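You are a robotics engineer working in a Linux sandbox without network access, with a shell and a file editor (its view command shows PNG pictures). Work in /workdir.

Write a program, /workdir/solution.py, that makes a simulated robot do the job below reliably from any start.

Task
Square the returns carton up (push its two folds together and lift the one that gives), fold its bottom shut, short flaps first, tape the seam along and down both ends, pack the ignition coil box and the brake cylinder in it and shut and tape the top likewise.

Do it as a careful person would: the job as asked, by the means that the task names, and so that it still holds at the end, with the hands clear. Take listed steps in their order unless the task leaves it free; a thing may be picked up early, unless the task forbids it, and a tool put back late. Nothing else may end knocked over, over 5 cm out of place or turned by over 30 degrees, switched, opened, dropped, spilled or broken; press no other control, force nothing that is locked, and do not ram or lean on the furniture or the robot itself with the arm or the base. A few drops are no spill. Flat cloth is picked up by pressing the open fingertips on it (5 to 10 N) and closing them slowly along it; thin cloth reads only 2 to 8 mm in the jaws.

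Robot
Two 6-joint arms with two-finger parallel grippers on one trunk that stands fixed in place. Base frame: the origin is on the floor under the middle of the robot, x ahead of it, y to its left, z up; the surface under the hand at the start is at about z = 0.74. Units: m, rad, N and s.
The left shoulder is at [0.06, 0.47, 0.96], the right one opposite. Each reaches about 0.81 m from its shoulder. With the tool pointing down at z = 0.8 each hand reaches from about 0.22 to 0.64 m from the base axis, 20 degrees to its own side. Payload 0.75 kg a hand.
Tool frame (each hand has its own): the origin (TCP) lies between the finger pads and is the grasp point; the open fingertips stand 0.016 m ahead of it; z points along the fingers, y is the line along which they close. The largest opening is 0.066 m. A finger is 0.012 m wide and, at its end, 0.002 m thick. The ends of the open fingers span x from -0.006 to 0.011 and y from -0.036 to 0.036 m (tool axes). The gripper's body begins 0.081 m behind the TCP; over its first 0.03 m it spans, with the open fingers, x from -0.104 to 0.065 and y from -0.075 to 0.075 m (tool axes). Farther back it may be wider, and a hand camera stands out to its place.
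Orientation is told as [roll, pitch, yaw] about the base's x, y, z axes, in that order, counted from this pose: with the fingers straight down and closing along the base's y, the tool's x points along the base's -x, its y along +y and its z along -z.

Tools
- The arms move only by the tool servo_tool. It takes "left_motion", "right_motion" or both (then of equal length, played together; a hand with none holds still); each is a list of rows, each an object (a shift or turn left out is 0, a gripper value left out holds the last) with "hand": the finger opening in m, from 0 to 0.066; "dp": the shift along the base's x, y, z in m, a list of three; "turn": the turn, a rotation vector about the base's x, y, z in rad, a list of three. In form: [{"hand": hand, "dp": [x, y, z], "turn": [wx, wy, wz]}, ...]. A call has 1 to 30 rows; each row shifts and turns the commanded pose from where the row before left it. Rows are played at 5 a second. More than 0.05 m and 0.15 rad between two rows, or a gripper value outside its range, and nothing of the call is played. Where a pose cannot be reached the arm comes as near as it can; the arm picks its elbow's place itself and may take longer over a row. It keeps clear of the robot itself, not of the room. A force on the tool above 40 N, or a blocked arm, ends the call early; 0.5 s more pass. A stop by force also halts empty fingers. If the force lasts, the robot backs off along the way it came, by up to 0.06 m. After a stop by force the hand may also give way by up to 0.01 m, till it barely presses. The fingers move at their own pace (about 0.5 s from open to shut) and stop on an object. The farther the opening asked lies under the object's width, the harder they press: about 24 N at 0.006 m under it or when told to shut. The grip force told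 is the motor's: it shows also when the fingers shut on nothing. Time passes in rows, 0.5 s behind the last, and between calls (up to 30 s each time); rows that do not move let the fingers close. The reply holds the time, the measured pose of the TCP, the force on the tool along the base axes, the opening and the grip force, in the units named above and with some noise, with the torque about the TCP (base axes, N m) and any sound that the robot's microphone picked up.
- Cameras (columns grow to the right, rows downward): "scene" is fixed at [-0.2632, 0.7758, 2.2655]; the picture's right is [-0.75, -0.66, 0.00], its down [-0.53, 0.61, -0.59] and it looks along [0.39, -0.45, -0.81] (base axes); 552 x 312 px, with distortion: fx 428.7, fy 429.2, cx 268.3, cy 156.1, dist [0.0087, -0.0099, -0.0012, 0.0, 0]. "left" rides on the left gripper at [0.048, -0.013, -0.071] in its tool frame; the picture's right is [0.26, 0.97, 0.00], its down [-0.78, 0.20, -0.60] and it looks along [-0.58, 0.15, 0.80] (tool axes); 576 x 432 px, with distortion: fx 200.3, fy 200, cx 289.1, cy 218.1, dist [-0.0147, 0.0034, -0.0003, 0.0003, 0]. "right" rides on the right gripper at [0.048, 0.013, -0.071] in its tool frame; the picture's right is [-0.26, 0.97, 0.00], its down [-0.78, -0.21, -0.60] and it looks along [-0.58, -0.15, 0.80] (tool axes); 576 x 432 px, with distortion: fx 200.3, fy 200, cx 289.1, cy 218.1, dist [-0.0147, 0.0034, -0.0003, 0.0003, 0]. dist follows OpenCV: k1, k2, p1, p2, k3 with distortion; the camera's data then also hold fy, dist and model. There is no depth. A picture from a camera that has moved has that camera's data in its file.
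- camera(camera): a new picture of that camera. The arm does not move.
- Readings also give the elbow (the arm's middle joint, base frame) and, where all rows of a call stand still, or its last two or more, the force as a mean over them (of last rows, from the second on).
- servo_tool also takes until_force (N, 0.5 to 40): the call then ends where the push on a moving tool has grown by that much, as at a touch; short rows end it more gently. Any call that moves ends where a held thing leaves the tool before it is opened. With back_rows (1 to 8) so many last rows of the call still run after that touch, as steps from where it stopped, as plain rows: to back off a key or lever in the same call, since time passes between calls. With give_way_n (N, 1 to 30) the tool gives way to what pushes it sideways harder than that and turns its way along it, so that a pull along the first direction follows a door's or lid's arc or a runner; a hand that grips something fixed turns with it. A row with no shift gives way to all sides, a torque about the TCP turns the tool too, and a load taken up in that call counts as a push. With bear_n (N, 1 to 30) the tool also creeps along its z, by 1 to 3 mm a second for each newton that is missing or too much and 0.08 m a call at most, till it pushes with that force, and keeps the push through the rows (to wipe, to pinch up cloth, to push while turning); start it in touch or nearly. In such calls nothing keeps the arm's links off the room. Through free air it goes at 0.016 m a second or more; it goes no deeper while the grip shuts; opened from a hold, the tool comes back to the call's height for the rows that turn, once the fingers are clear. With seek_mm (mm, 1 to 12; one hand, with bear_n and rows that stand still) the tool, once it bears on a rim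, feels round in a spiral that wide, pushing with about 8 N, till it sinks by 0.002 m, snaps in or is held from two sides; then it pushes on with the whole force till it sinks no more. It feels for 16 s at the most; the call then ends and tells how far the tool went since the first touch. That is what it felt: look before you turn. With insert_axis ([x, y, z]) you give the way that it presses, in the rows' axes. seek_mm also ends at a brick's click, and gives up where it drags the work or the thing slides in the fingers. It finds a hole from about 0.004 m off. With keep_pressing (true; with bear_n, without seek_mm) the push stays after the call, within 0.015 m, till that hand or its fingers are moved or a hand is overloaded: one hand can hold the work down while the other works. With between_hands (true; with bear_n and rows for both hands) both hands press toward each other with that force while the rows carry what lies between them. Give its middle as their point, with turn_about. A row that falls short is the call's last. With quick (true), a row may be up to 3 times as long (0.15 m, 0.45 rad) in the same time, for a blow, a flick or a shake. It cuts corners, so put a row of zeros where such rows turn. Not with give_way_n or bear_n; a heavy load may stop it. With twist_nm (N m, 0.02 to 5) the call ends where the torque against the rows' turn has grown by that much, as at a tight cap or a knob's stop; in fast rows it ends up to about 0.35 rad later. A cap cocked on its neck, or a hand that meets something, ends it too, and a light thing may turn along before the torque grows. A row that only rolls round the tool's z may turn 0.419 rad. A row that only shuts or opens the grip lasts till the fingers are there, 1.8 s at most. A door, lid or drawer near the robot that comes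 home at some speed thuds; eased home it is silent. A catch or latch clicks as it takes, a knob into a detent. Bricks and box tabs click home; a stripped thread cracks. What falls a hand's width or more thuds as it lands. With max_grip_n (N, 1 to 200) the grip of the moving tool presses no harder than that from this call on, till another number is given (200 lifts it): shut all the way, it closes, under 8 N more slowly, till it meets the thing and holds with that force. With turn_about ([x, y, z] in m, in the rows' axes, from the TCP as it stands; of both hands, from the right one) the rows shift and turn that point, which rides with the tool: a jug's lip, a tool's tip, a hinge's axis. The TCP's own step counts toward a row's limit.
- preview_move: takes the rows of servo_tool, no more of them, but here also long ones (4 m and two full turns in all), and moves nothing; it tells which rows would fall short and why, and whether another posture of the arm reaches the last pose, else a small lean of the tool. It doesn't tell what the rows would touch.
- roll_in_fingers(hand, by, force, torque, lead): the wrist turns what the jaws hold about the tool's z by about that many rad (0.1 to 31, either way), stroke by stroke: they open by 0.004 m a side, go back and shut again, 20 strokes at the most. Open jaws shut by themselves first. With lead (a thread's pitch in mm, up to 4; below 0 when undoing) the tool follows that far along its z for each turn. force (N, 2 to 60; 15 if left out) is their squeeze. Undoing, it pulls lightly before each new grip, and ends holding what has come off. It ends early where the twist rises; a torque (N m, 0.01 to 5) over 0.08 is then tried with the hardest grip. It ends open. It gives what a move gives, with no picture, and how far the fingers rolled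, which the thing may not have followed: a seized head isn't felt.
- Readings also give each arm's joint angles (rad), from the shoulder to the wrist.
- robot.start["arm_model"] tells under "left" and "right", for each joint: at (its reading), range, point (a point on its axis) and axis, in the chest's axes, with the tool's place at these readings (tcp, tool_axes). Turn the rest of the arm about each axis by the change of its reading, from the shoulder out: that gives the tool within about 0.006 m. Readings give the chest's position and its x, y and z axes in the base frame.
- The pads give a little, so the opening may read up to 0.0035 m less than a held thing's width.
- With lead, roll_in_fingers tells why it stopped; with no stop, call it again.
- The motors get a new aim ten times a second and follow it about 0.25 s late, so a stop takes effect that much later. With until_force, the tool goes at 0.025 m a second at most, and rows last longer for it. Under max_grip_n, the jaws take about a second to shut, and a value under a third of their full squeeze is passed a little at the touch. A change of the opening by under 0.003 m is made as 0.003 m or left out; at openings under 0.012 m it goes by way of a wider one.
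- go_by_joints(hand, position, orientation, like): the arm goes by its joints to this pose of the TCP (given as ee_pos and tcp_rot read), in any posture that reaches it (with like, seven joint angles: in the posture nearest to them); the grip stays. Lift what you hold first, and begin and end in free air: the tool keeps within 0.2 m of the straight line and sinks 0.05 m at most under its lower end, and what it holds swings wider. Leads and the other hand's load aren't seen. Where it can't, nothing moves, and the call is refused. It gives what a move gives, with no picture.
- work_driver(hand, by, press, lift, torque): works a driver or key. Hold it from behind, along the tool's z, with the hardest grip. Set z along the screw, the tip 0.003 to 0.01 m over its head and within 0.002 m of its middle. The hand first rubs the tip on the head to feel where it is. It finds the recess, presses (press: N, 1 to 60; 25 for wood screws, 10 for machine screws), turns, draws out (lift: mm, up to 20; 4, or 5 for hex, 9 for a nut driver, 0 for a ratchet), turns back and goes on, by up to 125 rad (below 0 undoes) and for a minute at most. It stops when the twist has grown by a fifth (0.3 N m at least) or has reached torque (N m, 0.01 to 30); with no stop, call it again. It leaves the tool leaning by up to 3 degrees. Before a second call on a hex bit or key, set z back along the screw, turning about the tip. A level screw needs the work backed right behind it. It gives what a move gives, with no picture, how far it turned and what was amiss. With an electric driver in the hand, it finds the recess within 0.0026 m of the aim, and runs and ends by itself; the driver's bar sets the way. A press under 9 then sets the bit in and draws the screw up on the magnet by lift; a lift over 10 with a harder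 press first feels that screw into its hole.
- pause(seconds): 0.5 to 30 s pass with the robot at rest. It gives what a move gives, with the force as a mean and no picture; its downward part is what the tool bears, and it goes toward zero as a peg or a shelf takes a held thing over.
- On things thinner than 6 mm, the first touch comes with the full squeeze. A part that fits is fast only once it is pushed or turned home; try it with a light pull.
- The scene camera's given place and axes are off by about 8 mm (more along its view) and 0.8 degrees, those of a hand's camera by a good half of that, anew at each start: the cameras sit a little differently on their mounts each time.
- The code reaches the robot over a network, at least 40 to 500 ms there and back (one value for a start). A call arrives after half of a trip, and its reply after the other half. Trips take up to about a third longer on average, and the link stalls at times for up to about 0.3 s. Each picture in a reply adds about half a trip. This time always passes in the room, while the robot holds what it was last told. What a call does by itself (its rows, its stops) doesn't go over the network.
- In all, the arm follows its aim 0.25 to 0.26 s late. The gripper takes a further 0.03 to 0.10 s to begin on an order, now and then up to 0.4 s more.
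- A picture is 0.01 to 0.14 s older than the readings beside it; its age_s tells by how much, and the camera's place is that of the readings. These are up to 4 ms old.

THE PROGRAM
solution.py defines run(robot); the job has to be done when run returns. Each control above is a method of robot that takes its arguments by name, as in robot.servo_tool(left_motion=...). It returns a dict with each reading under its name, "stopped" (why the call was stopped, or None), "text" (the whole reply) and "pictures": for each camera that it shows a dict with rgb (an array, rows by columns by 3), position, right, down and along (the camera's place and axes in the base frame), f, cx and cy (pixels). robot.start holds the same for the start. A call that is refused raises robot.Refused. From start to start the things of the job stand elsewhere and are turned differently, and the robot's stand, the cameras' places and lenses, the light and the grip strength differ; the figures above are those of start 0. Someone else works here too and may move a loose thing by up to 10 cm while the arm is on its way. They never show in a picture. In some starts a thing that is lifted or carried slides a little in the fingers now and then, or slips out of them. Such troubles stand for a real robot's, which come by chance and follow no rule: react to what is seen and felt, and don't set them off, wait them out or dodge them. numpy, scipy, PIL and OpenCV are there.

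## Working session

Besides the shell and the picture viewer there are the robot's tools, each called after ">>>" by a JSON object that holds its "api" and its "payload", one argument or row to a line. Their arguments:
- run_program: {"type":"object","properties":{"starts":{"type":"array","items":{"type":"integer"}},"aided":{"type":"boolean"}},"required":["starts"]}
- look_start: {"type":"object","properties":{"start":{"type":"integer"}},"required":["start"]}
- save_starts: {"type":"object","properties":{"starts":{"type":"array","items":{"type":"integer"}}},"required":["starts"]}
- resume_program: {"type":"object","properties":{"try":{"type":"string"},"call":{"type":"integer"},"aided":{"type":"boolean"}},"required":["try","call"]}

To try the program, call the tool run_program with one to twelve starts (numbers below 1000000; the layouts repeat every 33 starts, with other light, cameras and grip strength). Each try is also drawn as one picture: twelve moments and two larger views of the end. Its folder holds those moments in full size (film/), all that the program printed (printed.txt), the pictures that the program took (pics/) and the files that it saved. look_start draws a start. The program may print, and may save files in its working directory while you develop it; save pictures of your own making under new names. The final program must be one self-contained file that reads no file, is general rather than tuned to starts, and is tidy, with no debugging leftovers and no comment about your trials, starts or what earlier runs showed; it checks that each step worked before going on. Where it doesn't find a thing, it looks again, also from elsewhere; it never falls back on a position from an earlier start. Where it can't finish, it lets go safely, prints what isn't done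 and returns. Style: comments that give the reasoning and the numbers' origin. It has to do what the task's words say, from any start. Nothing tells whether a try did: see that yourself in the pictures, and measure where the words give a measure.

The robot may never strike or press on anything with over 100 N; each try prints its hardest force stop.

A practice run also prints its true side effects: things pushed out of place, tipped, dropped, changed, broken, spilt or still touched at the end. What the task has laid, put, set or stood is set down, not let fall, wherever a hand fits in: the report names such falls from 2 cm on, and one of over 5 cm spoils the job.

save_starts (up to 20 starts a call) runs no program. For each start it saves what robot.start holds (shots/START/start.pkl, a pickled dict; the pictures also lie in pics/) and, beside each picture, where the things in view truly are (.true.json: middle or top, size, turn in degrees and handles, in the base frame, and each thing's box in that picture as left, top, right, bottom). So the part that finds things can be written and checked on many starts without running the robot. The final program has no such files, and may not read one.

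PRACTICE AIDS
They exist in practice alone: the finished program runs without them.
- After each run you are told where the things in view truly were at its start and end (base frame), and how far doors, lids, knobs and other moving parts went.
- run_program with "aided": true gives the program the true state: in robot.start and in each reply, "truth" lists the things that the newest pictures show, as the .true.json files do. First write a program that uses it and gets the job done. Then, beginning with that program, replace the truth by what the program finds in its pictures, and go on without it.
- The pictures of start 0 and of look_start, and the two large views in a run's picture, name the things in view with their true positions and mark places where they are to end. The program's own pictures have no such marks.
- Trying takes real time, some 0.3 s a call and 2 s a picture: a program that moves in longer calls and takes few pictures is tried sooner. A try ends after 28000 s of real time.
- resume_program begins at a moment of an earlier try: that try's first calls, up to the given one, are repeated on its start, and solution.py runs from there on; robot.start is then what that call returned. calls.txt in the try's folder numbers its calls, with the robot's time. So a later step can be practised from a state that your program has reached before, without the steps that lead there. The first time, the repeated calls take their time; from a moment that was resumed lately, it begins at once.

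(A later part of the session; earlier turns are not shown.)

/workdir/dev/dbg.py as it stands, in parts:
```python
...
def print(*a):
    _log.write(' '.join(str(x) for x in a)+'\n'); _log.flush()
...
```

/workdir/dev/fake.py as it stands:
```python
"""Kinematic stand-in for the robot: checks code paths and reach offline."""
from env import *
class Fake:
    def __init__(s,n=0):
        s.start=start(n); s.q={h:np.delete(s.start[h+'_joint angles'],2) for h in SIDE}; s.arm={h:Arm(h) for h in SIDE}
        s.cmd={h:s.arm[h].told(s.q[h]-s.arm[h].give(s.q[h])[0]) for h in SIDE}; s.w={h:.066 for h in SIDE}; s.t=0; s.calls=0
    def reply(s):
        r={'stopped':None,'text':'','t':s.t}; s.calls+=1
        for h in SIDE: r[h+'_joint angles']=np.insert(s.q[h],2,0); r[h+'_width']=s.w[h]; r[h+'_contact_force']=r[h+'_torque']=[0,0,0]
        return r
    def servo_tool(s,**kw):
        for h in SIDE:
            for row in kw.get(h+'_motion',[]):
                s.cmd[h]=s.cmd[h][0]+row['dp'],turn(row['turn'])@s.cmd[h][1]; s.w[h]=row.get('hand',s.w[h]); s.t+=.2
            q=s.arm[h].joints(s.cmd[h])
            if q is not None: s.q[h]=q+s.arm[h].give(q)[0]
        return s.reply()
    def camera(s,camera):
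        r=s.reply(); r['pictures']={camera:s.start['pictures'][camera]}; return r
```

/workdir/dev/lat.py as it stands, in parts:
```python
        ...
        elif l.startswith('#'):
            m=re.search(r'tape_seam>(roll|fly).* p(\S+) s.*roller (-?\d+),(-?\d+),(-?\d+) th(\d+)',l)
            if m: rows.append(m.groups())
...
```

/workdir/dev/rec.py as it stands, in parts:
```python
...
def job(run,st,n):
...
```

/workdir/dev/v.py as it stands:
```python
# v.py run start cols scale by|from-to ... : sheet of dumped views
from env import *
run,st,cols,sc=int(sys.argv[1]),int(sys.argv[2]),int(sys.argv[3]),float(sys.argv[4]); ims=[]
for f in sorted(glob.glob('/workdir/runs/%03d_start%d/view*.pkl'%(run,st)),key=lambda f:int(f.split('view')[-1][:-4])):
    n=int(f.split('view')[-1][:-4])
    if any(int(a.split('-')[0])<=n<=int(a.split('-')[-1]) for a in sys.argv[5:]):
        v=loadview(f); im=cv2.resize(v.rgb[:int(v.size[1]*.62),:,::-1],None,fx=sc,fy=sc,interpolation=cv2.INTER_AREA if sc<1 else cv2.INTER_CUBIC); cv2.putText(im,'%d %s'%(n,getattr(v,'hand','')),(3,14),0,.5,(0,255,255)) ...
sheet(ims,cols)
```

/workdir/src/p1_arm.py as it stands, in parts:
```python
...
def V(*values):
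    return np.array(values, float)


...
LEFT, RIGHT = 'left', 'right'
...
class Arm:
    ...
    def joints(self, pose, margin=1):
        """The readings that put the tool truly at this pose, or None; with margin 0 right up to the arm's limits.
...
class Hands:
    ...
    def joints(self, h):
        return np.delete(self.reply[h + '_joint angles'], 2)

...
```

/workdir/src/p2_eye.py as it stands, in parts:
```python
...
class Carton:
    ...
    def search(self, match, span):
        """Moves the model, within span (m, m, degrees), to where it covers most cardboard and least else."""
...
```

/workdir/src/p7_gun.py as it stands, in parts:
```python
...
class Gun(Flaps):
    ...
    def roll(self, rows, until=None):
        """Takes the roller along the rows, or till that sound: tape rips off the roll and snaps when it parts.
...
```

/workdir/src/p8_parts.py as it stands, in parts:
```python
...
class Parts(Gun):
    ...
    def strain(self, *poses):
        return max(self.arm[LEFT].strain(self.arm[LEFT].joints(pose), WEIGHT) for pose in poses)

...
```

```bash
cd /workdir/dev; sed -n '/^#297/,/Stopped/p' ../runs/105_start42/loud.txt | cut -c1-170 | head -40; python3 v.py 105 29 3 .66 500-511 >/dev/null; ls ../runs/105_start29/view5[01]*
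```

```text
#297 park>travel L(349,421,1092) e-1,1,2 F5,-1,3 w0 b: t:
- lay_strip #297 t774
!! TROUBLE lay_strip the right hand cannot reach [ 0.45 -0.55  1.15]
#298 retreat>retreat L(349,421,1092) e-1,0,0 F4,-2,3 w0 b: t:
#299 retreat>retreat R(631,-720,1030) e2,0,8 F-14,8,-9 w22 p-13.6 s-1.0 tip 25,4,12 w21.7 roller 355,-603,-61 th92
#300 retreat>retreat L(351,421,1221) e2,0,-1 F-5,1,-7 w0 b: t:
#300 retreat>retreat R(632,-721,1031) e2,0,9 F-13,9,-9 w22 p-13.3 s-1.5 tip 25,4,13 w21.7 roller 354,-605,-60 th93
#300 retreat>retreat R(632,-721,1031) e2,0,9 F-13,9,-9 w22 p-13.3 s-1.5 tip 25,4,13 w21.7 roller 354,-605,-60 th93
#301 park>travel L(348,419,1092) e-2,-1,2 F5,-1,3 w0 b: t:
- lay_strip #301 t782
!! TROUBLE lay_strip the right hand cannot reach [ 0.45 -0.55  1.15]
#302 retreat>retreat L(347,420,1094) e-1,0,1 F4,-1,0 w0 b: t:
#303 retreat>retreat R(634,-721,1041) e2,0,10 F1,0,-2 w22 p-13.1 s-0.9 tip 24,4,13 w21.7 roller 359,-604,-49 th92
#304 retreat>retreat L(348,419,1220) e0,-1,-2 F-6,2,-6 w0 b: t:
#304 retreat>retreat R(634,-722,1041) e2,-1,9 F2,-2,-2 w22 p-12.9 s-1.5 tip 24,4,13 w21.7 roller 359,-607,-49 th93
#304 retreat>retreat R(634,-722,1041) e2,-1,9 F2,-2,-2 w22 p-12.9 s-1.5 tip 24,4,13 w21.7 roller 359,-607,-49 th93
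#305 park>travel L(350,420,1092) e0,0,2 F6,-2,4 w0 b: t:
- lay_strip #305 t790
!! TROUBLE lay_strip the right hand cannot reach [ 0.45 -0.55  1.15]
#306 retreat>retreat L(349,420,1091) e0,0,-1 F5,-1,1 w0 b: t:
#307 retreat>retreat R(636,-722,1049) e2,0,10 F-13,9,-10 w22 p-12.4 s-1.1 tip 24,5,13 w21.7 roller 361,-608,-41 th93
#308 retreat>retreat L(349,420,1220) e-1,0,-1 F-4,1,-7 w0 b: t:
#308 retreat>retreat R(635,-724,1050) e0,-3,11 F-10,7,-9 w22 p-12.7 s-0.8 tip 24,4,14 w21.7 roller 361,-608,-40 th92
#308 retreat>retreat R(635,-724,1050) e0,-3,11 F-10,7,-9 w22 p-12.7 s-0.8 tip 24,4,14 w21.7 roller 361,-608,-40 th92
#309 park>travel L(349,420,1090) e-1,0,0 F6,-2,4 w0 b: t:
===== 12 end
#310 put_gun_back>hang_gun R(403,-609,1089) e3,1,9 F-9,1,-9 w22 p-12.0 s0.0 tip 12,3,15 w21.7 roller -52,-440,-70 th89
#311 work>put_gun_back R(629,-727,1026) e2,-1,11 F1,-1,-1 w22 p11.8 s-0.9 tip 22,4,15 w21.7 roller 350,-608,-69 th92
#313 work>put_gun_back R(642,-727,786) e2,-3,9 F-12,6,1 w22 p-62.8 s-2.2 tip 28,5,0 w21.8 roller 425,-615,-157 th154
#314 put_gun_back>settle R(641,-725,780) e1,-2,3 F-6,2,3 w22 p-64.3 s-2.3 tip 27,5,-1 w21.7 roller 425,-615,-157 th179
#315 put_gun_back>settle R(641,-725,780) e1,-2,3 F-8,3,4 w22 p-64.4 s-2.0 tip 28,5,-2 w21.7 roller 424,-614,-158 th179
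#316 put_gun_back>settle R(641,-725,781) e2,-2,4 F-11,4,6 w22 p-64.6 s-2.2 tip 28,5,-1 w21.7 roller 424,-614,-158 th179
#317 put_gun_back>settle R(641,-726,780) e2,-3,3 F6,-6,10 w22 p-64.5 s-1.7 tip 27,5,-2 w21.7 roller 426,-612,-157 th-178
#318 work>put_gun_back R(642,-726,780) e2,-2,11 F-10,3,15 w22 p-65.1 s-1.8 tip 28,5,-1 w21.7 roller 426,-612,-155 th-157
#319 work>put_gun_back R(639,-717,762) e-1,6,-7 F4,-2,1 w50 b: t:
#320 work>put_gun_back R(638,-717,851) e-2,7,-8 F1,-1,-4 w50 b: t:
#321 park>travel R(347,-418,1088) e-3,2,-2 F5,1,2 w0 l(310,-83,876) W89.9 b:l97,r95,f54,b53 t:f0,b1
../runs/105_start29/view500.pkl
../runs/105_start29/view502.pkl
../runs/105_start29/view506.pkl
../runs/105_start29/view514.pkl
../runs/105_start29/view516.pkl
../runs/105_start29/view518.pkl
```

View /workdir/view/a.png

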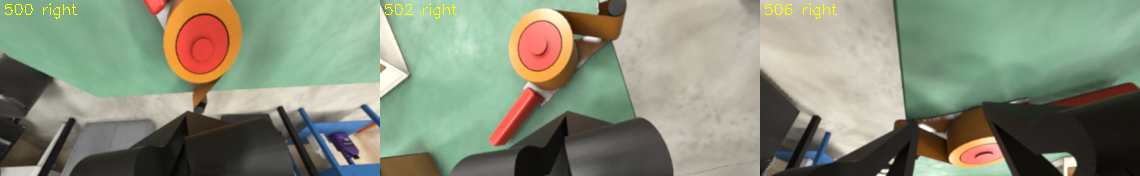

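```bash
cd /workdir/dev; sed -n '/^#746/,/^#80[2-9]/p' ../runs/105_start41/loud.txt | grep -v -E 'look>|park>|see_carton' | cut -c1-160 | head -50; python3 - <<'E'
from rec import *
s=job(105,42,297)
E
```

```text
#746 put_gun_back>hang_gun R(401,-608,1081) e1,2,1 F-8,2,-9 w22 p15.5 s0.3 tip 1,6,-6 w21.9 roller -137,-434,33 th84
  NOTE #747 ['stopped in row 27 (right hand): the held thing left the tool'] w 0,0
#747 return_gun>put_gun_back R(623,-734,1024) e0,0,0 F0,0,0 w0 p-44.3 s-10.4 tip 284,11,198 w0.0 roller 206,-602,-29 th-62
!! TROUBLE return_gun a move was cut short (stopped in row 27 (right hand): the held thing left the tool; the commanded pose is now the measured one)
#748 retreat>retreat L(351,421,1088) e0,0,1 F2,-1,-2 w0 b: t:
#749 retreat>retreat R(625,-735,1034) e2,-1,10 F2,0,-4 w0 p-43.7 s-10.4 tip 287,7,207 w0.0 roller 206,-603,-28 th-62
#750 retreat>retreat L(352,419,1221) e1,-1,4 F-5,2,-6 w0 b: t:
#751 retreat>retreat R(600,-745,1155) e0,-1,14 F-10,9,-6 w0 b: t:
- return_gun #753 t1677
   model  c(349,-195,789) y7.1 W92.3 [88 92 88 93 90 92 87 92] | true c(345,-197,792) y6.6 W91 b:l90,f90,b90 t:l96,r95,f90,b90
  find tape gun [ 0.7419 -0.8759  7.1138] 180 0.0
  find tape gun [ 0.7333 -0.8534 -5.8443] 180 -0.34
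  find tape gun [ 0.407  -0.7852 22.7905] -90 0.78
  find tape gun [ 0.4065 -0.7837 22.4995] -90 0.88
  find tape gun [ 0.4063 -0.7839 22.6023] -90 0.87
#780 take_gun>travel R(411,-781,871) e0,1,-1 F0,0,2 w64 b: t:
#781 return_gun>take_gun R(412,-781,829) e1,1,1 F2,-1,3 w64 b: t:
  still there tape gun 0.88 4229
#783 return_gun>take_gun R(412,-782,790) e1,0,3 F1,-1,2 w64 b: t:
#784 return_gun>take_gun R(411,-781,782) e0,1,0 F1,-2,3 w64 b: t:
#785 return_gun>take_gun R(411,-781,782) e0,1,0 F0,-1,4 w34 b: t:
#786 return_gun>take_gun R(407,-782,896) e-3,0,-6 F1,-1,-9 w34 p18.1 s-9.9 tip 15,3,-1 w33.8 roller 105,-478,-111 th64
#787 take_gun>lift_out R(409,-783,1018) e-2,-1,-2 F-8,7,-7 w34 p6.0 s-10.3 tip 10,0,0 w33.8 roller -10,-515,-49 th78
#788 take_gun>lift_out R(409,-784,1019) e-2,-2,-1 F-7,6,-6 w34 p6.4 s-11.1 tip 10,0,0 w33.8 roller -10,-513,-48 th78
#789 take_gun>lift_out R(409,-784,1019) e-2,-2,-1 F-6,4,-6 w34 p6.4 s-11.1 tip 10,0,0 w33.8 roller -10,-513,-48 th78
#790 lift_out>travel R(448,-600,1058) e-2,0,-2 F10,-3,-2 w34 p7.1 s-10.0 tip 7,8,14 w33.8 roller -2,-489,-9 th99
#791 put_gun_back>hang_gun R(400,-608,1081) e0,2,1 F-9,3,-9 w34 p7.2 s-9.6 tip 7,7,12 w33.8 roller -123,-480,39 th97
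#792 take_gun>put_gun_back R(618,-738,1015) e-1,-3,0 F-2,1,-2 w34 p46.2 s-10.0 tip 2,5,21 w33.8 roller 245,-641,-55 th97
#794 take_gun>put_gun_back R(620,-751,799) e-1,-16,22 F-13,5,16 w34 p119.7 s-9.2 tip -7,2,2 w33.8 roller 0,-711,-36 th-171
#795 put_gun_back>settle R(620,-751,799) e-1,-17,22 F-12,4,22 w34 p119.5 s-9.2 tip -6,1,1 w33.8 roller 0,-711,-37 th-171
#796 put_gun_back>settle R(621,-752,798) e0,-17,21 F-20,8,33 w34 p119.8 s-8.9 tip -6,0,1 w33.8 roller 1,-711,-36 th-169
  NOTE #797 ['stopped in row 1 (right hand): the force on the tool passed its limit at 50 N'] w 0,34
#797 put_gun_back>settle R(623,-752,799) e0,0,0 F-3,2,4 w34 p119.9 s-8.3 tip -7,2,0 w33.8 roller 1,-711,-35 th-169
!! TROUBLE return_gun a move was cut short (stopped in row 1 (right hand): the force on the tool passed its limit at 50 N (the readings are from after the stop)
#798 retreat>retreat L(347,424,1088) e0,0,1 F2,0,-2 w0 b: t:
#799 retreat>retreat R(623,-752,801) e0,0,2 F-4,3,-5 w34 p119.2 s-8.3 tip -7,2,0 w33.8 roller 1,-711,-35 th-170
#800 retreat>retreat L(346,421,1220) e-1,-3,3 F-4,1,-6 w0 b: t:
#801 retreat>retreat R(625,-755,924) e2,-3,5 F2,-1,-9 w34 p54.2 s-9.8 tip -3,3,17 w33.8 roller 113,-700,-119 th110
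```

```bash
cd /workdir/dev; sed -n '/^#80[2-9]/,$p' ../runs/105_start41/loud.txt | grep -v -E 'look>|park>|see_carton' | cut -c1-160 | head -24; sed -n '/^# The shapes/,/^def leaflet/p' ../src/p3_things.py | head -32; python3 - <<'E'
from rec import *
s=job(105,42,297)
a=s.arm[RIGHT]
for z in (.78,.83,.886,.95,1.03):
  for p in (V(.644,-.738,z),V(.6,-.71,z),V(.55,-.68,z)):
    q=a.joints((p,s.aim[RIGHT][1])); print(p,q is not None and round(a.strain(q,4.5),2),end=' | ')
  print()
print(s.aim[RIGHT][1][:,2])
E
```

```text
- return_gun #802 t1801
#804 put_gun_back>hang_gun R(403,-611,1086) e3,-1,6 F-9,2,-8 w34 p-7.9 s-9.7 tip 6,6,13 w34.0 roller -68,-491,22 th99
#805 return_gun>put_gun_back R(620,-739,1023) e1,-3,8 F2,-1,-2 w34 p23.8 s-10.0 tip 7,5,23 w33.8 roller 324,-620,-22 th92
#807 return_gun>put_gun_back R(624,-736,786) e3,-1,9 F-12,7,1 w34 p-80.9 s-10.9 tip 25,6,7 w33.8 roller 416,-589,-15 th-73
#808 put_gun_back>settle R(623,-736,783) e2,-1,6 F-12,7,4 w34 p-81.2 s-10.9 tip 24,7,6 w33.8 roller 416,-589,-17 th-73
#809 put_gun_back>settle R(623,-736,783) e2,-1,6 F-9,5,8 w34 p-81.2 s-10.9 tip 24,7,6 w33.8 roller 416,-589,-17 th-73
#810 put_gun_back>settle R(624,-736,784) e3,-1,7 F-7,4,11 w34 p-81.4 s-11.6 tip 25,6,6 w33.8 roller 416,-592,-16 th-75
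#811 put_gun_back>settle R(624,-736,783) e3,-1,6 F0,0,14 w34 p-81.4 s-11.6 tip 25,7,5 w33.8 roller 416,-592,-16 th-75
#812 return_gun>put_gun_back R(627,-727,785) e6,8,4 F1,1,10 w34 p-82.3 s-11.0 tip 25,2,5 w33.8 roller 404,-530,29 th-47
#813 return_gun>put_gun_back R(625,-729,783) e4,6,2 F2,0,11 w64 b: t:
#814 return_gun>put_gun_back R(591,-661,826) e-2,11,-13 F6,-2,-5 w66 b: t:
- return_gun #814 t1837
  find tape gun [ 0.6216 -0.7235 32.5956] 0 0.61
- seal #819 t1850
   model  c(349,-195,789) y7.2 W92.5 [88 92 88 93 91 92 86 92] | true c(345,-197,792) y6.6 W91 b:l90,f90,b90 t:l96,r95,f90,b90
  gap [-0.02, -0.01]
  tape ######################## #### ....
  tape ######################## #### ####
===== 11 putting the tape gun back
- return_gun #831 t1882
  find tape gun [ 0.6225 -0.7242 32.9206] 0 0.66
===== 12 end
# The shapes are measured in pictures. The tape gun's frame: x along the handle to the front, y toward the roll, z
# along the roll's axis, away from the side plate on which the gun lies.
ROLL, ROLLER = V(.131, .027, 0), V(.234, -.033, 0)
GUN = [(rounded((-.06, -.011, -.018), (.06, .011, .018), .007), red),
       (cylinder(ROLL - .024 * Z, ROLL + .026 * Z, .053), orange),
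       (cylinder(ROLL + .026 * Z, ROLL + .027 * Z, .036), red),
       (V(*[ROLL + .036 * heading(a, 0) - .025 * Z for a in range(22, 159, 17)]), red),
       (cylinder(ROLLER - .026 * Z, ROLLER + .026 * Z, .012), None),
       *((V(*[(x, np.interp(x, (.054, .14, .24), edge), z) for x in stretch for edge in ((-.014, -.026, -.04), (.04, .04, -.02))]), face)
         for stretch in ((.054, .08), (.08, .14, .18), (.18, .24)) for z, face in ((-.029, grey), (-.027, None)))]
# It belongs on its side plate. After a fall it may also lie upside down, or stand on its roll, its roller or both.
GUN_RESTS = (.029, 0, 0), (.021, 3.6, 180), (.032, 20.7, -90), (.018, 6.6, 90), (.168, -48, -90)
COIL_BOX = [(corners(block((-.055, -.025, 0), (.055, .025, .055))), blue),
            (corners(block((-.04, -.013, .055), (.04, .013, .056))), None)]  # its white label
BRAKE_CYLINDER = [(np.vstack([cylinder((-x, 0, .019), (x, 0, .019), r) for x, r in ((.029, .0165), (.038, .011))]), grey),
                  (cylinder((-.046, 0, .019), (.046, 0, .019), .005), grey),
                  (corners(block((-.02, -.019, 0), (.02, .019, .005))), grey),
                  (cylinder((0, 0, .035), (0, 0, .046), .005), None)]  # barrel, pins, foot and brass nipple


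class TableMap:
    """In each cell: 1 where bare table was seen, -1 where only other things were, 0 where nothing was. The top is
    the convex hull of the table, less 15 mm for its side faces, which are green too."""

    def __init__(self, views, others=()):
        self.points = V(.1, -1.05, TABLE) + CELL * np.stack([*np.indices((180, 330)), np.zeros((180, 330))], -1)
        votes = np.array([view.at(view.gains(green, 1, [*DECK, *others]), self.points) for view in views])
        yes, no = (votes > .5).sum(0), (votes < -.5).sum(0)
        self.cells, square = np.where(yes >= 2, 1, -1 * (no >= 2)), np.ones((7, 7))
        sure = cv2.morphologyEx(np.uint8((yes >= 2) & (yes > no)), cv2.MORPH_OPEN, square)
        self.top = cv2.erode(cv2.fillConvexPoly(0 * sure, cv2.convexHull(cv2.findNonZero(sure)), 1), square) > 0

[ 0.644 -0.738  0.78 ] 1.44 | [ 0.6  -0.71  0.78] 1.32 | [ 0.55 -0.68  0.78] 1.18 | 
[ 0.644 -0.738  0.83 ] 1.44 | [ 0.6  -0.71  0.83] 1.3 | [ 0.55 -0.68  0.83] 1.16 | 
[ 0.644 -0.738  0.886] 1.43 | [ 0.6   -0.71   0.886] 1.29 | [ 0.55  -0.68   0.886] 1.14 | 
[ 0.644 -0.738  0.95 ] 1.42 | [ 0.6  -0.71  0.95] 1.28 | [ 0.55 -0.68  0.95] 1.12 | 
[ 0.644 -0.738  1.03 ] False | [ 0.6  -0.71  1.03] 1.28 | [ 0.55 -0.68  1.03] 1.11 | 
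[ 0.4921  0.1013 -0.8647]
```

```bash
cd /workdir/dev; python3 lat.py 105 | grep -E '38|29' | cut -c1-150; awk '/anchor>travel/{n++} n==1||n==2' ../runs/105_start38/loud.txt | grep -E 'tape_seam|heard|anchor|^  tape' | sed -e 's/tape_seam>//' -e 's/ R([^)]*)//' -e 's/tip [^ ]* w[^ ]* //' | cut -c1-120 | awk '/anchor>travel/{k=0} k++<24'
```

```text
start29 42.5 -6.1 -9.8 -0.3 0.76    |p38.5 s-0.8 tip 3,-3,7   m -1 x 7 9 -11 -10 -11 -15 -12 -12 -14 BAD 4
start29 41.4 -8.4 -7.5 1.1 0.76     |p37.2 s-0.1 tip 2,-3,9   m +4 x 3 0 0 -1 -1 -1 -2 2 5 ok
start38 39.2 -12.7 -11.8 -1.1 0.67  |p39.7 s-0.7 tip -1,6,-7  m ? x -7 -13 -9 -4 -6 -6 -8 -6 -3 BAD 5
start38 42.7 -9.4 -18. -1. 0.65     |p43.3 s-0.1 tip 2,6,-11  m +1 x -10 -25 -20 -18 -18 -15 -17 -17 -17 BAD 5
start38 43.3 -5.9 -18.3 -0.1 0.64   |p43.3 s0.4 tip 5,6,-11   m +1 x 2 2 -1 0 -3 0 6 9 8 ok
start38 40.4 -5.2 -17.3 -0.7 0.62   |p40.9 s-1.0 tip 5,5,-10  m +0 x -4 -7 -8 -6 -9 -4 -5 -5 -3 ok
start43 38.7 -4. -9.2 -0.6 0.68     |p37.5 s-1.2 tip 7,2,6    m +4 x -2 -5 -3 -2 -3 -4 -7 -10 -6 ok
start43 39.9 -3.7 -12.7 0.3 0.62    |p38.4 s-1.5 tip 5,2,4    m +6 x -2 -6 -6 -5 -6 -4 -10 -12 -8 ok
start46 38.7 -8. -12.5 -1.3 0.71    |p36.1 s-1.4 tip 3,-3,3   m +2 x 2 -1 0 0 0 2 1 5 7 ok
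start47 38. -5.7 -9.1 -0.8 0.7      |p37.7 s-0.2 tip 4,-1,-3  m +0 x -2 -2 1 3 1 2 -3 -1 3 ok
start48 38. -3.3 -9.6 -0.3 0.68     |p36.8 s0.2 tip 9,3,6     m +4 x -6 -8 -5 -6 -6 -6 -10 -11 -5 ok
#387 anchor>travel L(237,-153,978) e-1,-1,0 F0,2,1 w0 l(298,-73,876) W89.7 b:l94,r97,f90,b90 t:l0,f0,b2
#388 anchor L(238,-153,947) e0,-1,-2 F0,-7,7 w0 l(298,-74,876) W89.7 b:l94,r97,f90,b90 t:l0,f0,b2
#389 anchor L(237,-153,946) e-1,-1,4 F0,-10,29 w0 l(299,-74,876) W89.7 b:l94,r97,f90,b90 t:l0,f0,b2
#390 fly e-3,1,1 F-2,-11,-10 w22 p40.4 s-0.2 roller -7,158,-45 th93
#391 roll e1,0,-2 F2,15,-1 w22 p40.2 s1.6 roller -3,134,-49 th95
#392 roll e-3,1,-1 F-2,-6,-9 w23 p40.1 s6.7 roller -5,134,-49 th94
#393 roll e-3,2,-1 F-2,-4,-9 w23 p40.3 s7.0 roller -6,135,-49 th94
#394 roll e-2,1,-1 F0,5,-4 w24 p40.5 s7.4 roller -7,134,-49 th94
#395 roll e-1,-1,0 F-2,2,-8 w25 p42.0 s9.7 roller -13,136,-32 th92
#396 roll e0,-2,1 F0,14,-3 w25 p42.5 s10.1 roller -13,137,-15 th89
#397 roll e3,-1,0 F2,14,2 w22 p41.3 s3.8 roller -10,136,-12 th86
#398 roll e3,-1,1 F1,3,-6 w22 p40.9 s0.9 roller -9,126,11 th86
#399 roll e5,-3,-1 F2,10,2 w22 p39.8 s1.5 roller -4,113,19 th81
#400 roll e4,-2,-1 F3,9,2 w22 p40.0 s0.9 roller -6,94,16 th80
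      heard: rip
#401 roll e4,-8,11 F1,2,13 w22 p41.2 s0.6 roller -6,95,15 th79
      heard: rip, rip
#402 roll e0,-2,3 F0,3,10 w23 p39.9 s6.0 roller -8,50,15 th64
      heard: rip, rip, rip, rip
#403 roll e0,0,3 F1,2,9 w23 p39.7 s6.4 roller -6,-23,15 th57
      heard: rip, rip
#404 roll e3,0,1 F0,1,7 w23 p39.8 s7.1 roller -3,-76,16 th44
      heard: rip, rip
#405 roll e3,-1,-1 F-3,4,1 w23 p39.9 s6.9 roller -4,-102,15 th35
#503 anchor>travel L(240,-151,979) e-1,0,2 F0,2,2 w0 c(322,-192,876) y11.4 W89.7 b:l96,r97,f91,b91 t:l0,f0,b1
#504 anchor L(241,-150,947) e-1,0,0 F0,-6,7 w0 c(322,-192,876) y11.1 W89.7 b:l96,r97,f91,b91 t:l0,f0,b1
#505 anchor L(242,-150,946) e0,0,5 F-2,-6,30 w0 c(323,-192,876) y11.4 W89.7 b:l96,r97,f91,b91 t:l0,f-1,b2
#506 fly e-1,0,0 F-1,-9,-8 w22 p43.5 s-0.2 roller -10,159,-45 th92
#507 roll e1,1,-2 F3,15,-1 w22 p44.3 s2.2 roller -12,137,-49 th94
#508 roll e-2,1,-1 F-2,-6,-9 w23 p43.5 s6.9 roller -11,135,-48 th94
#509 roll e-3,0,0 F-1,-5,-8 w24 p43.7 s8.0 roller -12,137,-48 th93
#510 roll e-2,-1,0 F-2,-5,-8 w24 p43.9 s9.5 roller -12,138,-49 th93
      heard: rip
#511 roll e1,-2,-2 F-1,8,-7 w25 p47.4 s11.3 roller -25,138,-33 th91
#512 roll e1,-3,1 F-1,12,-4 w25 p47.8 s11.6 roller -26,139,-13 th88
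#513 roll e2,-1,0 F2,13,0 w22 p46.6 s3.6 roller -23,135,-12 th87
#514 roll e3,-1,1 F1,3,-7 w22 p45.0 s1.2 roller -20,126,12 th86
#515 roll e4,-2,0 F2,9,2 w22 p45.1 s0.8 roller -18,111,21 th82
#516 roll e3,-1,0 F1,8,3 w22 p45.2 s1.1 roller -18,97,16 th80
#517 roll e3,-8,12 F0,2,15 w22 p44.9 s0.7 roller -15,96,17 th79
#518 roll e0,-2,3 F1,3,10 w23 p44.1 s7.1 roller -17,53,16 th63
      heard: snap
#519 roll e0,2,2 F1,3,8 w23 p44.3 s7.7 roller -17,-18,17 th56
#520 roll e1,0,0 F1,2,6 w24 p44.8 s8.2 roller -17,-74,18 th43
#521 roll e2,0,0 F-2,4,0 w24 p44.2 s7.8 roller -16,-102,17 th35
#522 roll e1,-1,1 F1,1,0 w22 p44.4 s3.7 roller -18,-103,17 th34
#523 roll e2,0,2 F-3,3,-7 w22 p43.3 s-0.4 roller -13,-138,7 th38
#524 roll e0,1,0 F0,1,-3 w22 p43.4 s-0.0 roller -17,-144,-1 th36
```

```bash
cd /workdir/dev; sed -n '/^===== 5/,/^===== 6/p' ../runs/105_start38/log.txt | grep -E 'model|see_grasp|   gun|^- lay|tape #' | cut -c1-150 | tail -24; python3 v.py 105 38 3 .66 $(ls ../runs/105_start38/ | grep view | sed 's/view//;s/.pkl//' | sort -n | awk '$1>425 && $1<470' | tr '\n' ' ')
```

```text
  tape #######################. .... ####
  tape #######################. .... ####
   model  c(323,-193,874) y11.0 W91.0 [ 0  2  0 -1 91 93 88 89] | true c(322,-192,876) y11.4 W89.7 b:l96,r97,f91,b91 t:l0,f0,b1
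- lay_strip #475 t1033
   model  c(323,-193,874) y10.9 W91.0 [ 0  2  0 -1 91 93 88 89] | true c(322,-192,876) y11.4 W89.7 b:l96,r97,f91,b91 t:l0,f0,b1
  see_grasp [ 42.7  -9.4 -18.   -1. ] 0.65
   gun   p43.3 s-0.1 tip 2,6,-11 w21.6 roller -18,-82,111 th73
   model  c(323,-193,874) y10.4 W90.7 [ 0  2  0 -1 91 93 88 89] | true c(322,-192,876) y10.9 W89.8 b:l97,r97,f91,b90 t:l0,f-1,b2
  tape ######################.. .... ....
  tape ######################.. .... ####
  tape ######################.. .... ####
  tape ######################.. .... ####
  tape ######################.. .... ####
  tape #######################. .... ####
  tape #######################. .... ####
  tape #######################. .... ####
   model  c(323,-194,874) y10.4 W90.7 [ 0  2  0 -1 91 93 88 89] | true c(322,-192,876) y10.9 W89.8 b:l97,r97,f91,b90 t:l0,f-1,b2
- lay_strip #588 t1305
   model  c(323,-193,874) y10.4 W90.9 [ 0  2  0 -1 91 93 88 89] | true c(322,-192,876) y10.9 W89.8 b:l97,r97,f91,b90 t:l0,f-1,b2
  see_grasp [ 43.3  -5.9 -18.3  -0.1] 0.64
   gun   p43.3 s0.4 tip 5,6,-11 w21.6 roller -6,-80,113 th72
   model  c(320,-192,874) y9.7 W90.7 [ 0  2  0 -1 91 93 88 89] | true c(320,-192,876) y10.2 W89.9 b:l97,r97,f91,b90 t:l0,f0,b1
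  tape ######################## #### ....
  tape ######################## #### ####
```

View /workdir/view/a.png

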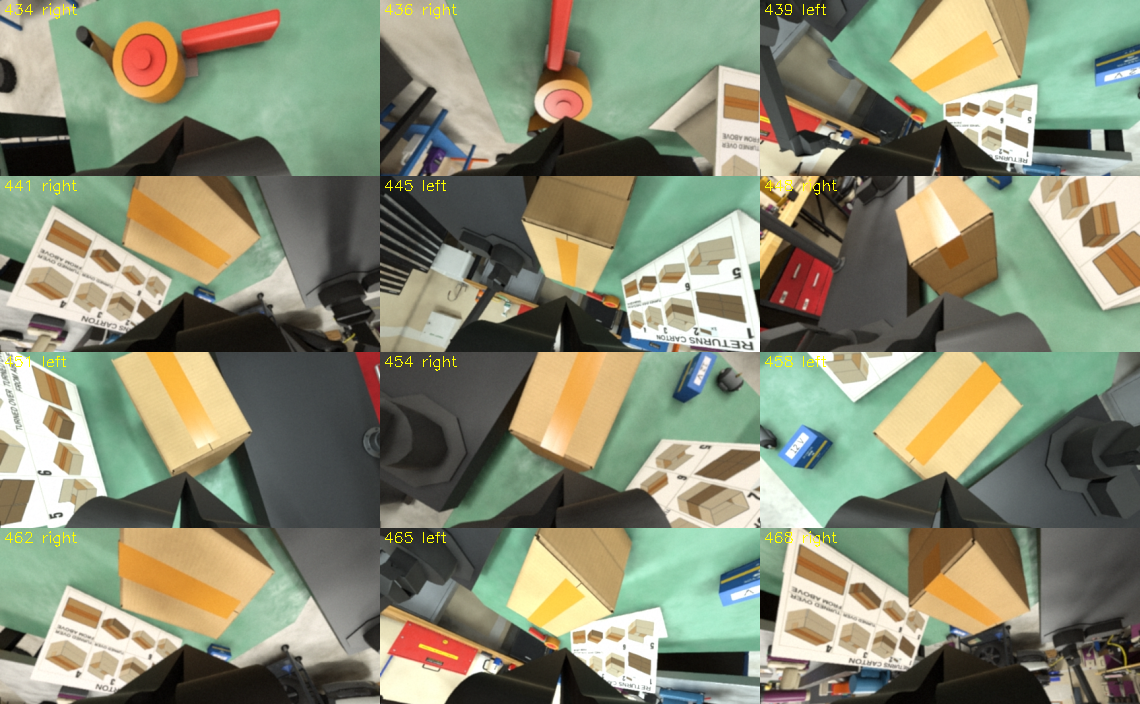

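```bash
cd /workdir/dev; cat > left.py <<'E'
import sys,glob,re
out=[]
for r in sys.argv[1:]:
  for d in sorted(glob.glob('/workdir/runs/%03d_start*'%int(r))):
    rows=[]; h=''; 
    for l in open(d+'/loud.txt'):
        if 'heard' in l: h+='R'*('rip' in l)+'S'*('snap' in l)
        elif l.startswith('#'):
            m=re.search(r'tape_seam>roll.* p(\S+) s(\S+) .*roller (-?\d+),(-?\d+),(-?\d+) th(\d+)',l)
            if m: rows.append((h,*m.groups()))
            h=''
        elif l.startswith('- ') and rows: out.append([rows,'',d[-11:]]); rows=[]
        elif l.startswith('  tape ') and out: out[-1][1]=l[7:].strip()
out.sort(key=lambda o:int(o[0][0][5]))
for rows,t,d in out:
    w=[x for x in rows[:7] if int(x[5])<-14]
    if len(w)>3 or t[25:29]!='####' or int(rows[0][5])<-45: print(d,' '.join('%s,%s/%.0f%s'%(x[3],x[5],float(x[2]),x[0]) for x in w),t[25:29])
print(len(out),[int(o[0][0][5]) for o in out[::8]])
E
python3 left.py 105 104 101 98
```

```text
105_start38 -3,-49/2 -5,-49/7 -6,-49/7 -7,-49/7 -13,-32/10 -13,-15/10 ....
105_start38 -12,-49/2 -11,-48/7 -12,-48/8 -12,-49/10 -25,-33/11R ....
098_start21 -2,-48/2 -6,-48/6R -6,-30/6RS ####
105_start55 6,-47/1 3,-47/6R 3,-28/6R ####
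101_start59 -2,-47/1 -2,-48/6R -3,-29/6 ####
104_start29 11,-46/1 7,-47/6RS 9,-27/6R ####
104_start31 5,-46/1 3,-46/6R 1,-27/6R ####
101_start29 7,-44/1 6,-45/6 6,-45/7R 5,-27/7R ####
104_start29 10,-43/1 9,-44/6 8,-45/7R 10,-25/6R 
104_start32 7,-43/0 6,-44/6 6,-44/6R 5,-28/6R ####
105_start46 6,-42/1 4,-44/6 3,-43/7R 1,-24/7R ####
105_start29 12,-41/-0 7,-42/6 6,-43/6R 7,-23/6R ####
104_start36 -14,-41/1R -17,-42/6R -12,-22/6R 
104_start39 8,-41/1 8,-43/7 8,-43/8R 8,-24/8 ####
098_start24 3,-41/1 1,-39/6 0,-40/6R 1,-26/7 ####
105_start29 5,-38/1 3,-40/6 1,-41/6R 0,-23/6R ####
101_start29 5,-38/1 4,-42/6 5,-41/6R 4,-21/6R ####
86 [-49, -45, -44, -44, -43, -43, -42, -42, -41, -41, -40]
```

```bash
cd /workdir/dev; awk '/anchor>travel/{n++} n==1' ../runs/105_start29/loud.txt | grep -E 'tape_seam|heard|anchor' | sed -e 's/tape_seam>//' -e 's/ R([^)]*)//' -e 's/ w2[0-9]\.[0-9]//' | awk '/heard/{printf " <%s>",$2; next}{printf "\n%s",$0}' | cut -c1-120 | head -34; grep -o '"grip[a-z_ ]*": [0-9.]*' ../runs/105_start29/*.json | head -2; for s in 29 31 38 40; do grep -m1 -o 'right_grasp_force: [0-9.]*' ../runs/105_start$s/* 2>/dev/null | head -1; done
```

```text
#337 anchor>travel L(232,-150,981) e-3,0,4 F0,8,-1 w0 l(292,-71,876) W89.5 b:l95,r96,f90,b91 t:l0,f0,b2
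#338 anchor L(233,-150,947) e-2,0,-2 F-1,-4,6 w0 l(292,-72,876) W89.5 b:l95,r96,f90,b91 t:l0,f0,b2
#339 anchor L(233,-150,947) e-3,-1,4 F-2,9,24 w0 l(292,-72,876) W89.5 b:l95,r96,f90,b91 t:l0,f0,b2
#340 fly e0,-2,0 F-2,-12,-9 w22 p38.0 s-1.5 tip 3,-4,8 roller 7,159,-40 th94
#341 roll e1,0,-2 F2,15,0 w22 p37.4 s-0.3 tip 4,-4,8 roller 12,133,-41 th97
#342 roll e-2,-1,-2 F-1,-8,-10 w23 p37.8 s5.7 tip 4,-4,8 roller 7,135,-42 th96 <rip>
#343 roll e-4,0,-2 F-2,-6,-9 w23 p38.2 s6.5 tip 2,-4,7 roller 6,135,-43 th96 <rip>
#344 roll e-3,-1,0 F-2,6,-8 w23 p38.0 s6.5 tip 2,-4,8 roller 7,136,-23 th95 <rip>
#345 roll e-3,1,-1 F-1,6,-8 w23 p38.0 s6.0 tip 2,-4,8 roller 9,135,-6 th93
#346 roll e1,0,1 F2,12,2 w22 p38.6 s1.4 tip 2,-4,8 roller 5,134,-2 th89
#347 roll e1,-2,1 F0,2,-7 w22 p41.7 s0.1 tip -7,-5,8 roller -12,130,10 th88
#348 roll e2,-1,0 F2,10,2 w22 p42.1 s0.6 tip -7,-3,8 roller -11,121,20 th82
#349 roll e2,-2,0 F2,8,2 w22 p41.6 s0.6 tip -7,-4,8 roller -10,102,16 th81 <rip>
#350 roll e2,-7,13 F1,4,16 w22 p42.7 s-0.0 tip -7,-4,8 roller -11,101,16 th80 <rip,>
#351 roll e-2,-1,3 F1,4,10 w23 p42.8 s6.2 tip -6,-3,7 roller -15,61,16 th64 <rip,>
#352 roll e-1,2,2 F1,3,9 w23 p42.5 s6.7 tip -6,-2,7 roller -12,-14,15 th58 <rip,>
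#353 roll e0,2,1 F1,1,6 w23 p43.1 s6.9 tip -6,-1,6 roller -12,-71,16 th45 <rip>
#354 roll e-1,0,0 F-2,3,0 w23 p42.8 s7.2 tip -6,-1,6 roller -14,-97,17 th35
#355 roll e-1,0,2 F1,0,1 w22 p42.9 s2.7 tip -7,-1,6 roller -14,-99,16 th35
#356 roll e-2,2,1 F-3,4,-5 w22 p42.8 s1.2 tip -7,-1,6 roller -15,-123,15 th35
#357 roll e-1,2,2 F0,2,-3 w22 p43.3 s-0.3 tip -8,-1,6 roller -16,-139,0 th37
#358 roll e0,-4,5 F1,-7,7 w22 p44.0 s0.3 tip -7,-1,6 roller -13,-136,-3 th35
#359 roll e0,-8,7 F6,-15,7 w22 p45.2 s-0.8 tip -7,-1,5 roller -14,-138,-4 th36
#360 roll e0,-7,7 F5,-12,8 w22 p44.8 s-3.6 tip -7,-1,6 roller -13,-137,-4 th36
#361 roll e0,-7,7 F5,-10,7 w23 p43.9 s-6.0 tip -7,-1,6 roller -10,-137,-5 th36
#362 roll e3,-21,14 F5,-23,17 w22 p48.3 s-2.0 tip -7,-1,5 roller -14,-137,-6 th31
#363 roll e5,-24,17 F7,-25,18 w22 p49.1 s1.2 tip -1,0,5 roller -13,-136,-6 th26
#364 roll e7,-22,26 F2,-21,17 w22 p49.8 s-0.2 tip 5,-1,5 roller -10,-136,-3 th41
#365 roll e7,-16,28 F2,-20,20 w22 p48.8 s-1.1 tip 11,-2,5 roller -8,-136,-2 th49
#366 roll e6,-11,30 F3,-16,21 w22 p48.5 s-2.1 tip 16,-1,6 roller -6,-134,0 th57 <snap>
#367 fly e-1,1,0 F-3,2,-10 w22 p43.6 s-1.0 tip 18,-3,6 roller -18,-218,91 th67
#368 lift_left L(237,-150,947) e2,-1,4 F-2,2,8 w0 l(296,-71,876) W89.5 b:l95,r96,f90,b90 t:l0,f-3,b3
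#369 lift_left L(237,-135,1002) e2,-1,-1 F0,-4,-4 w0 l(294,-71,876) W89.5 b:l95,r96,f90,b90 t:l0,f-1,b2grep: ../runs/105_start29/*.json: No such file or directory
```

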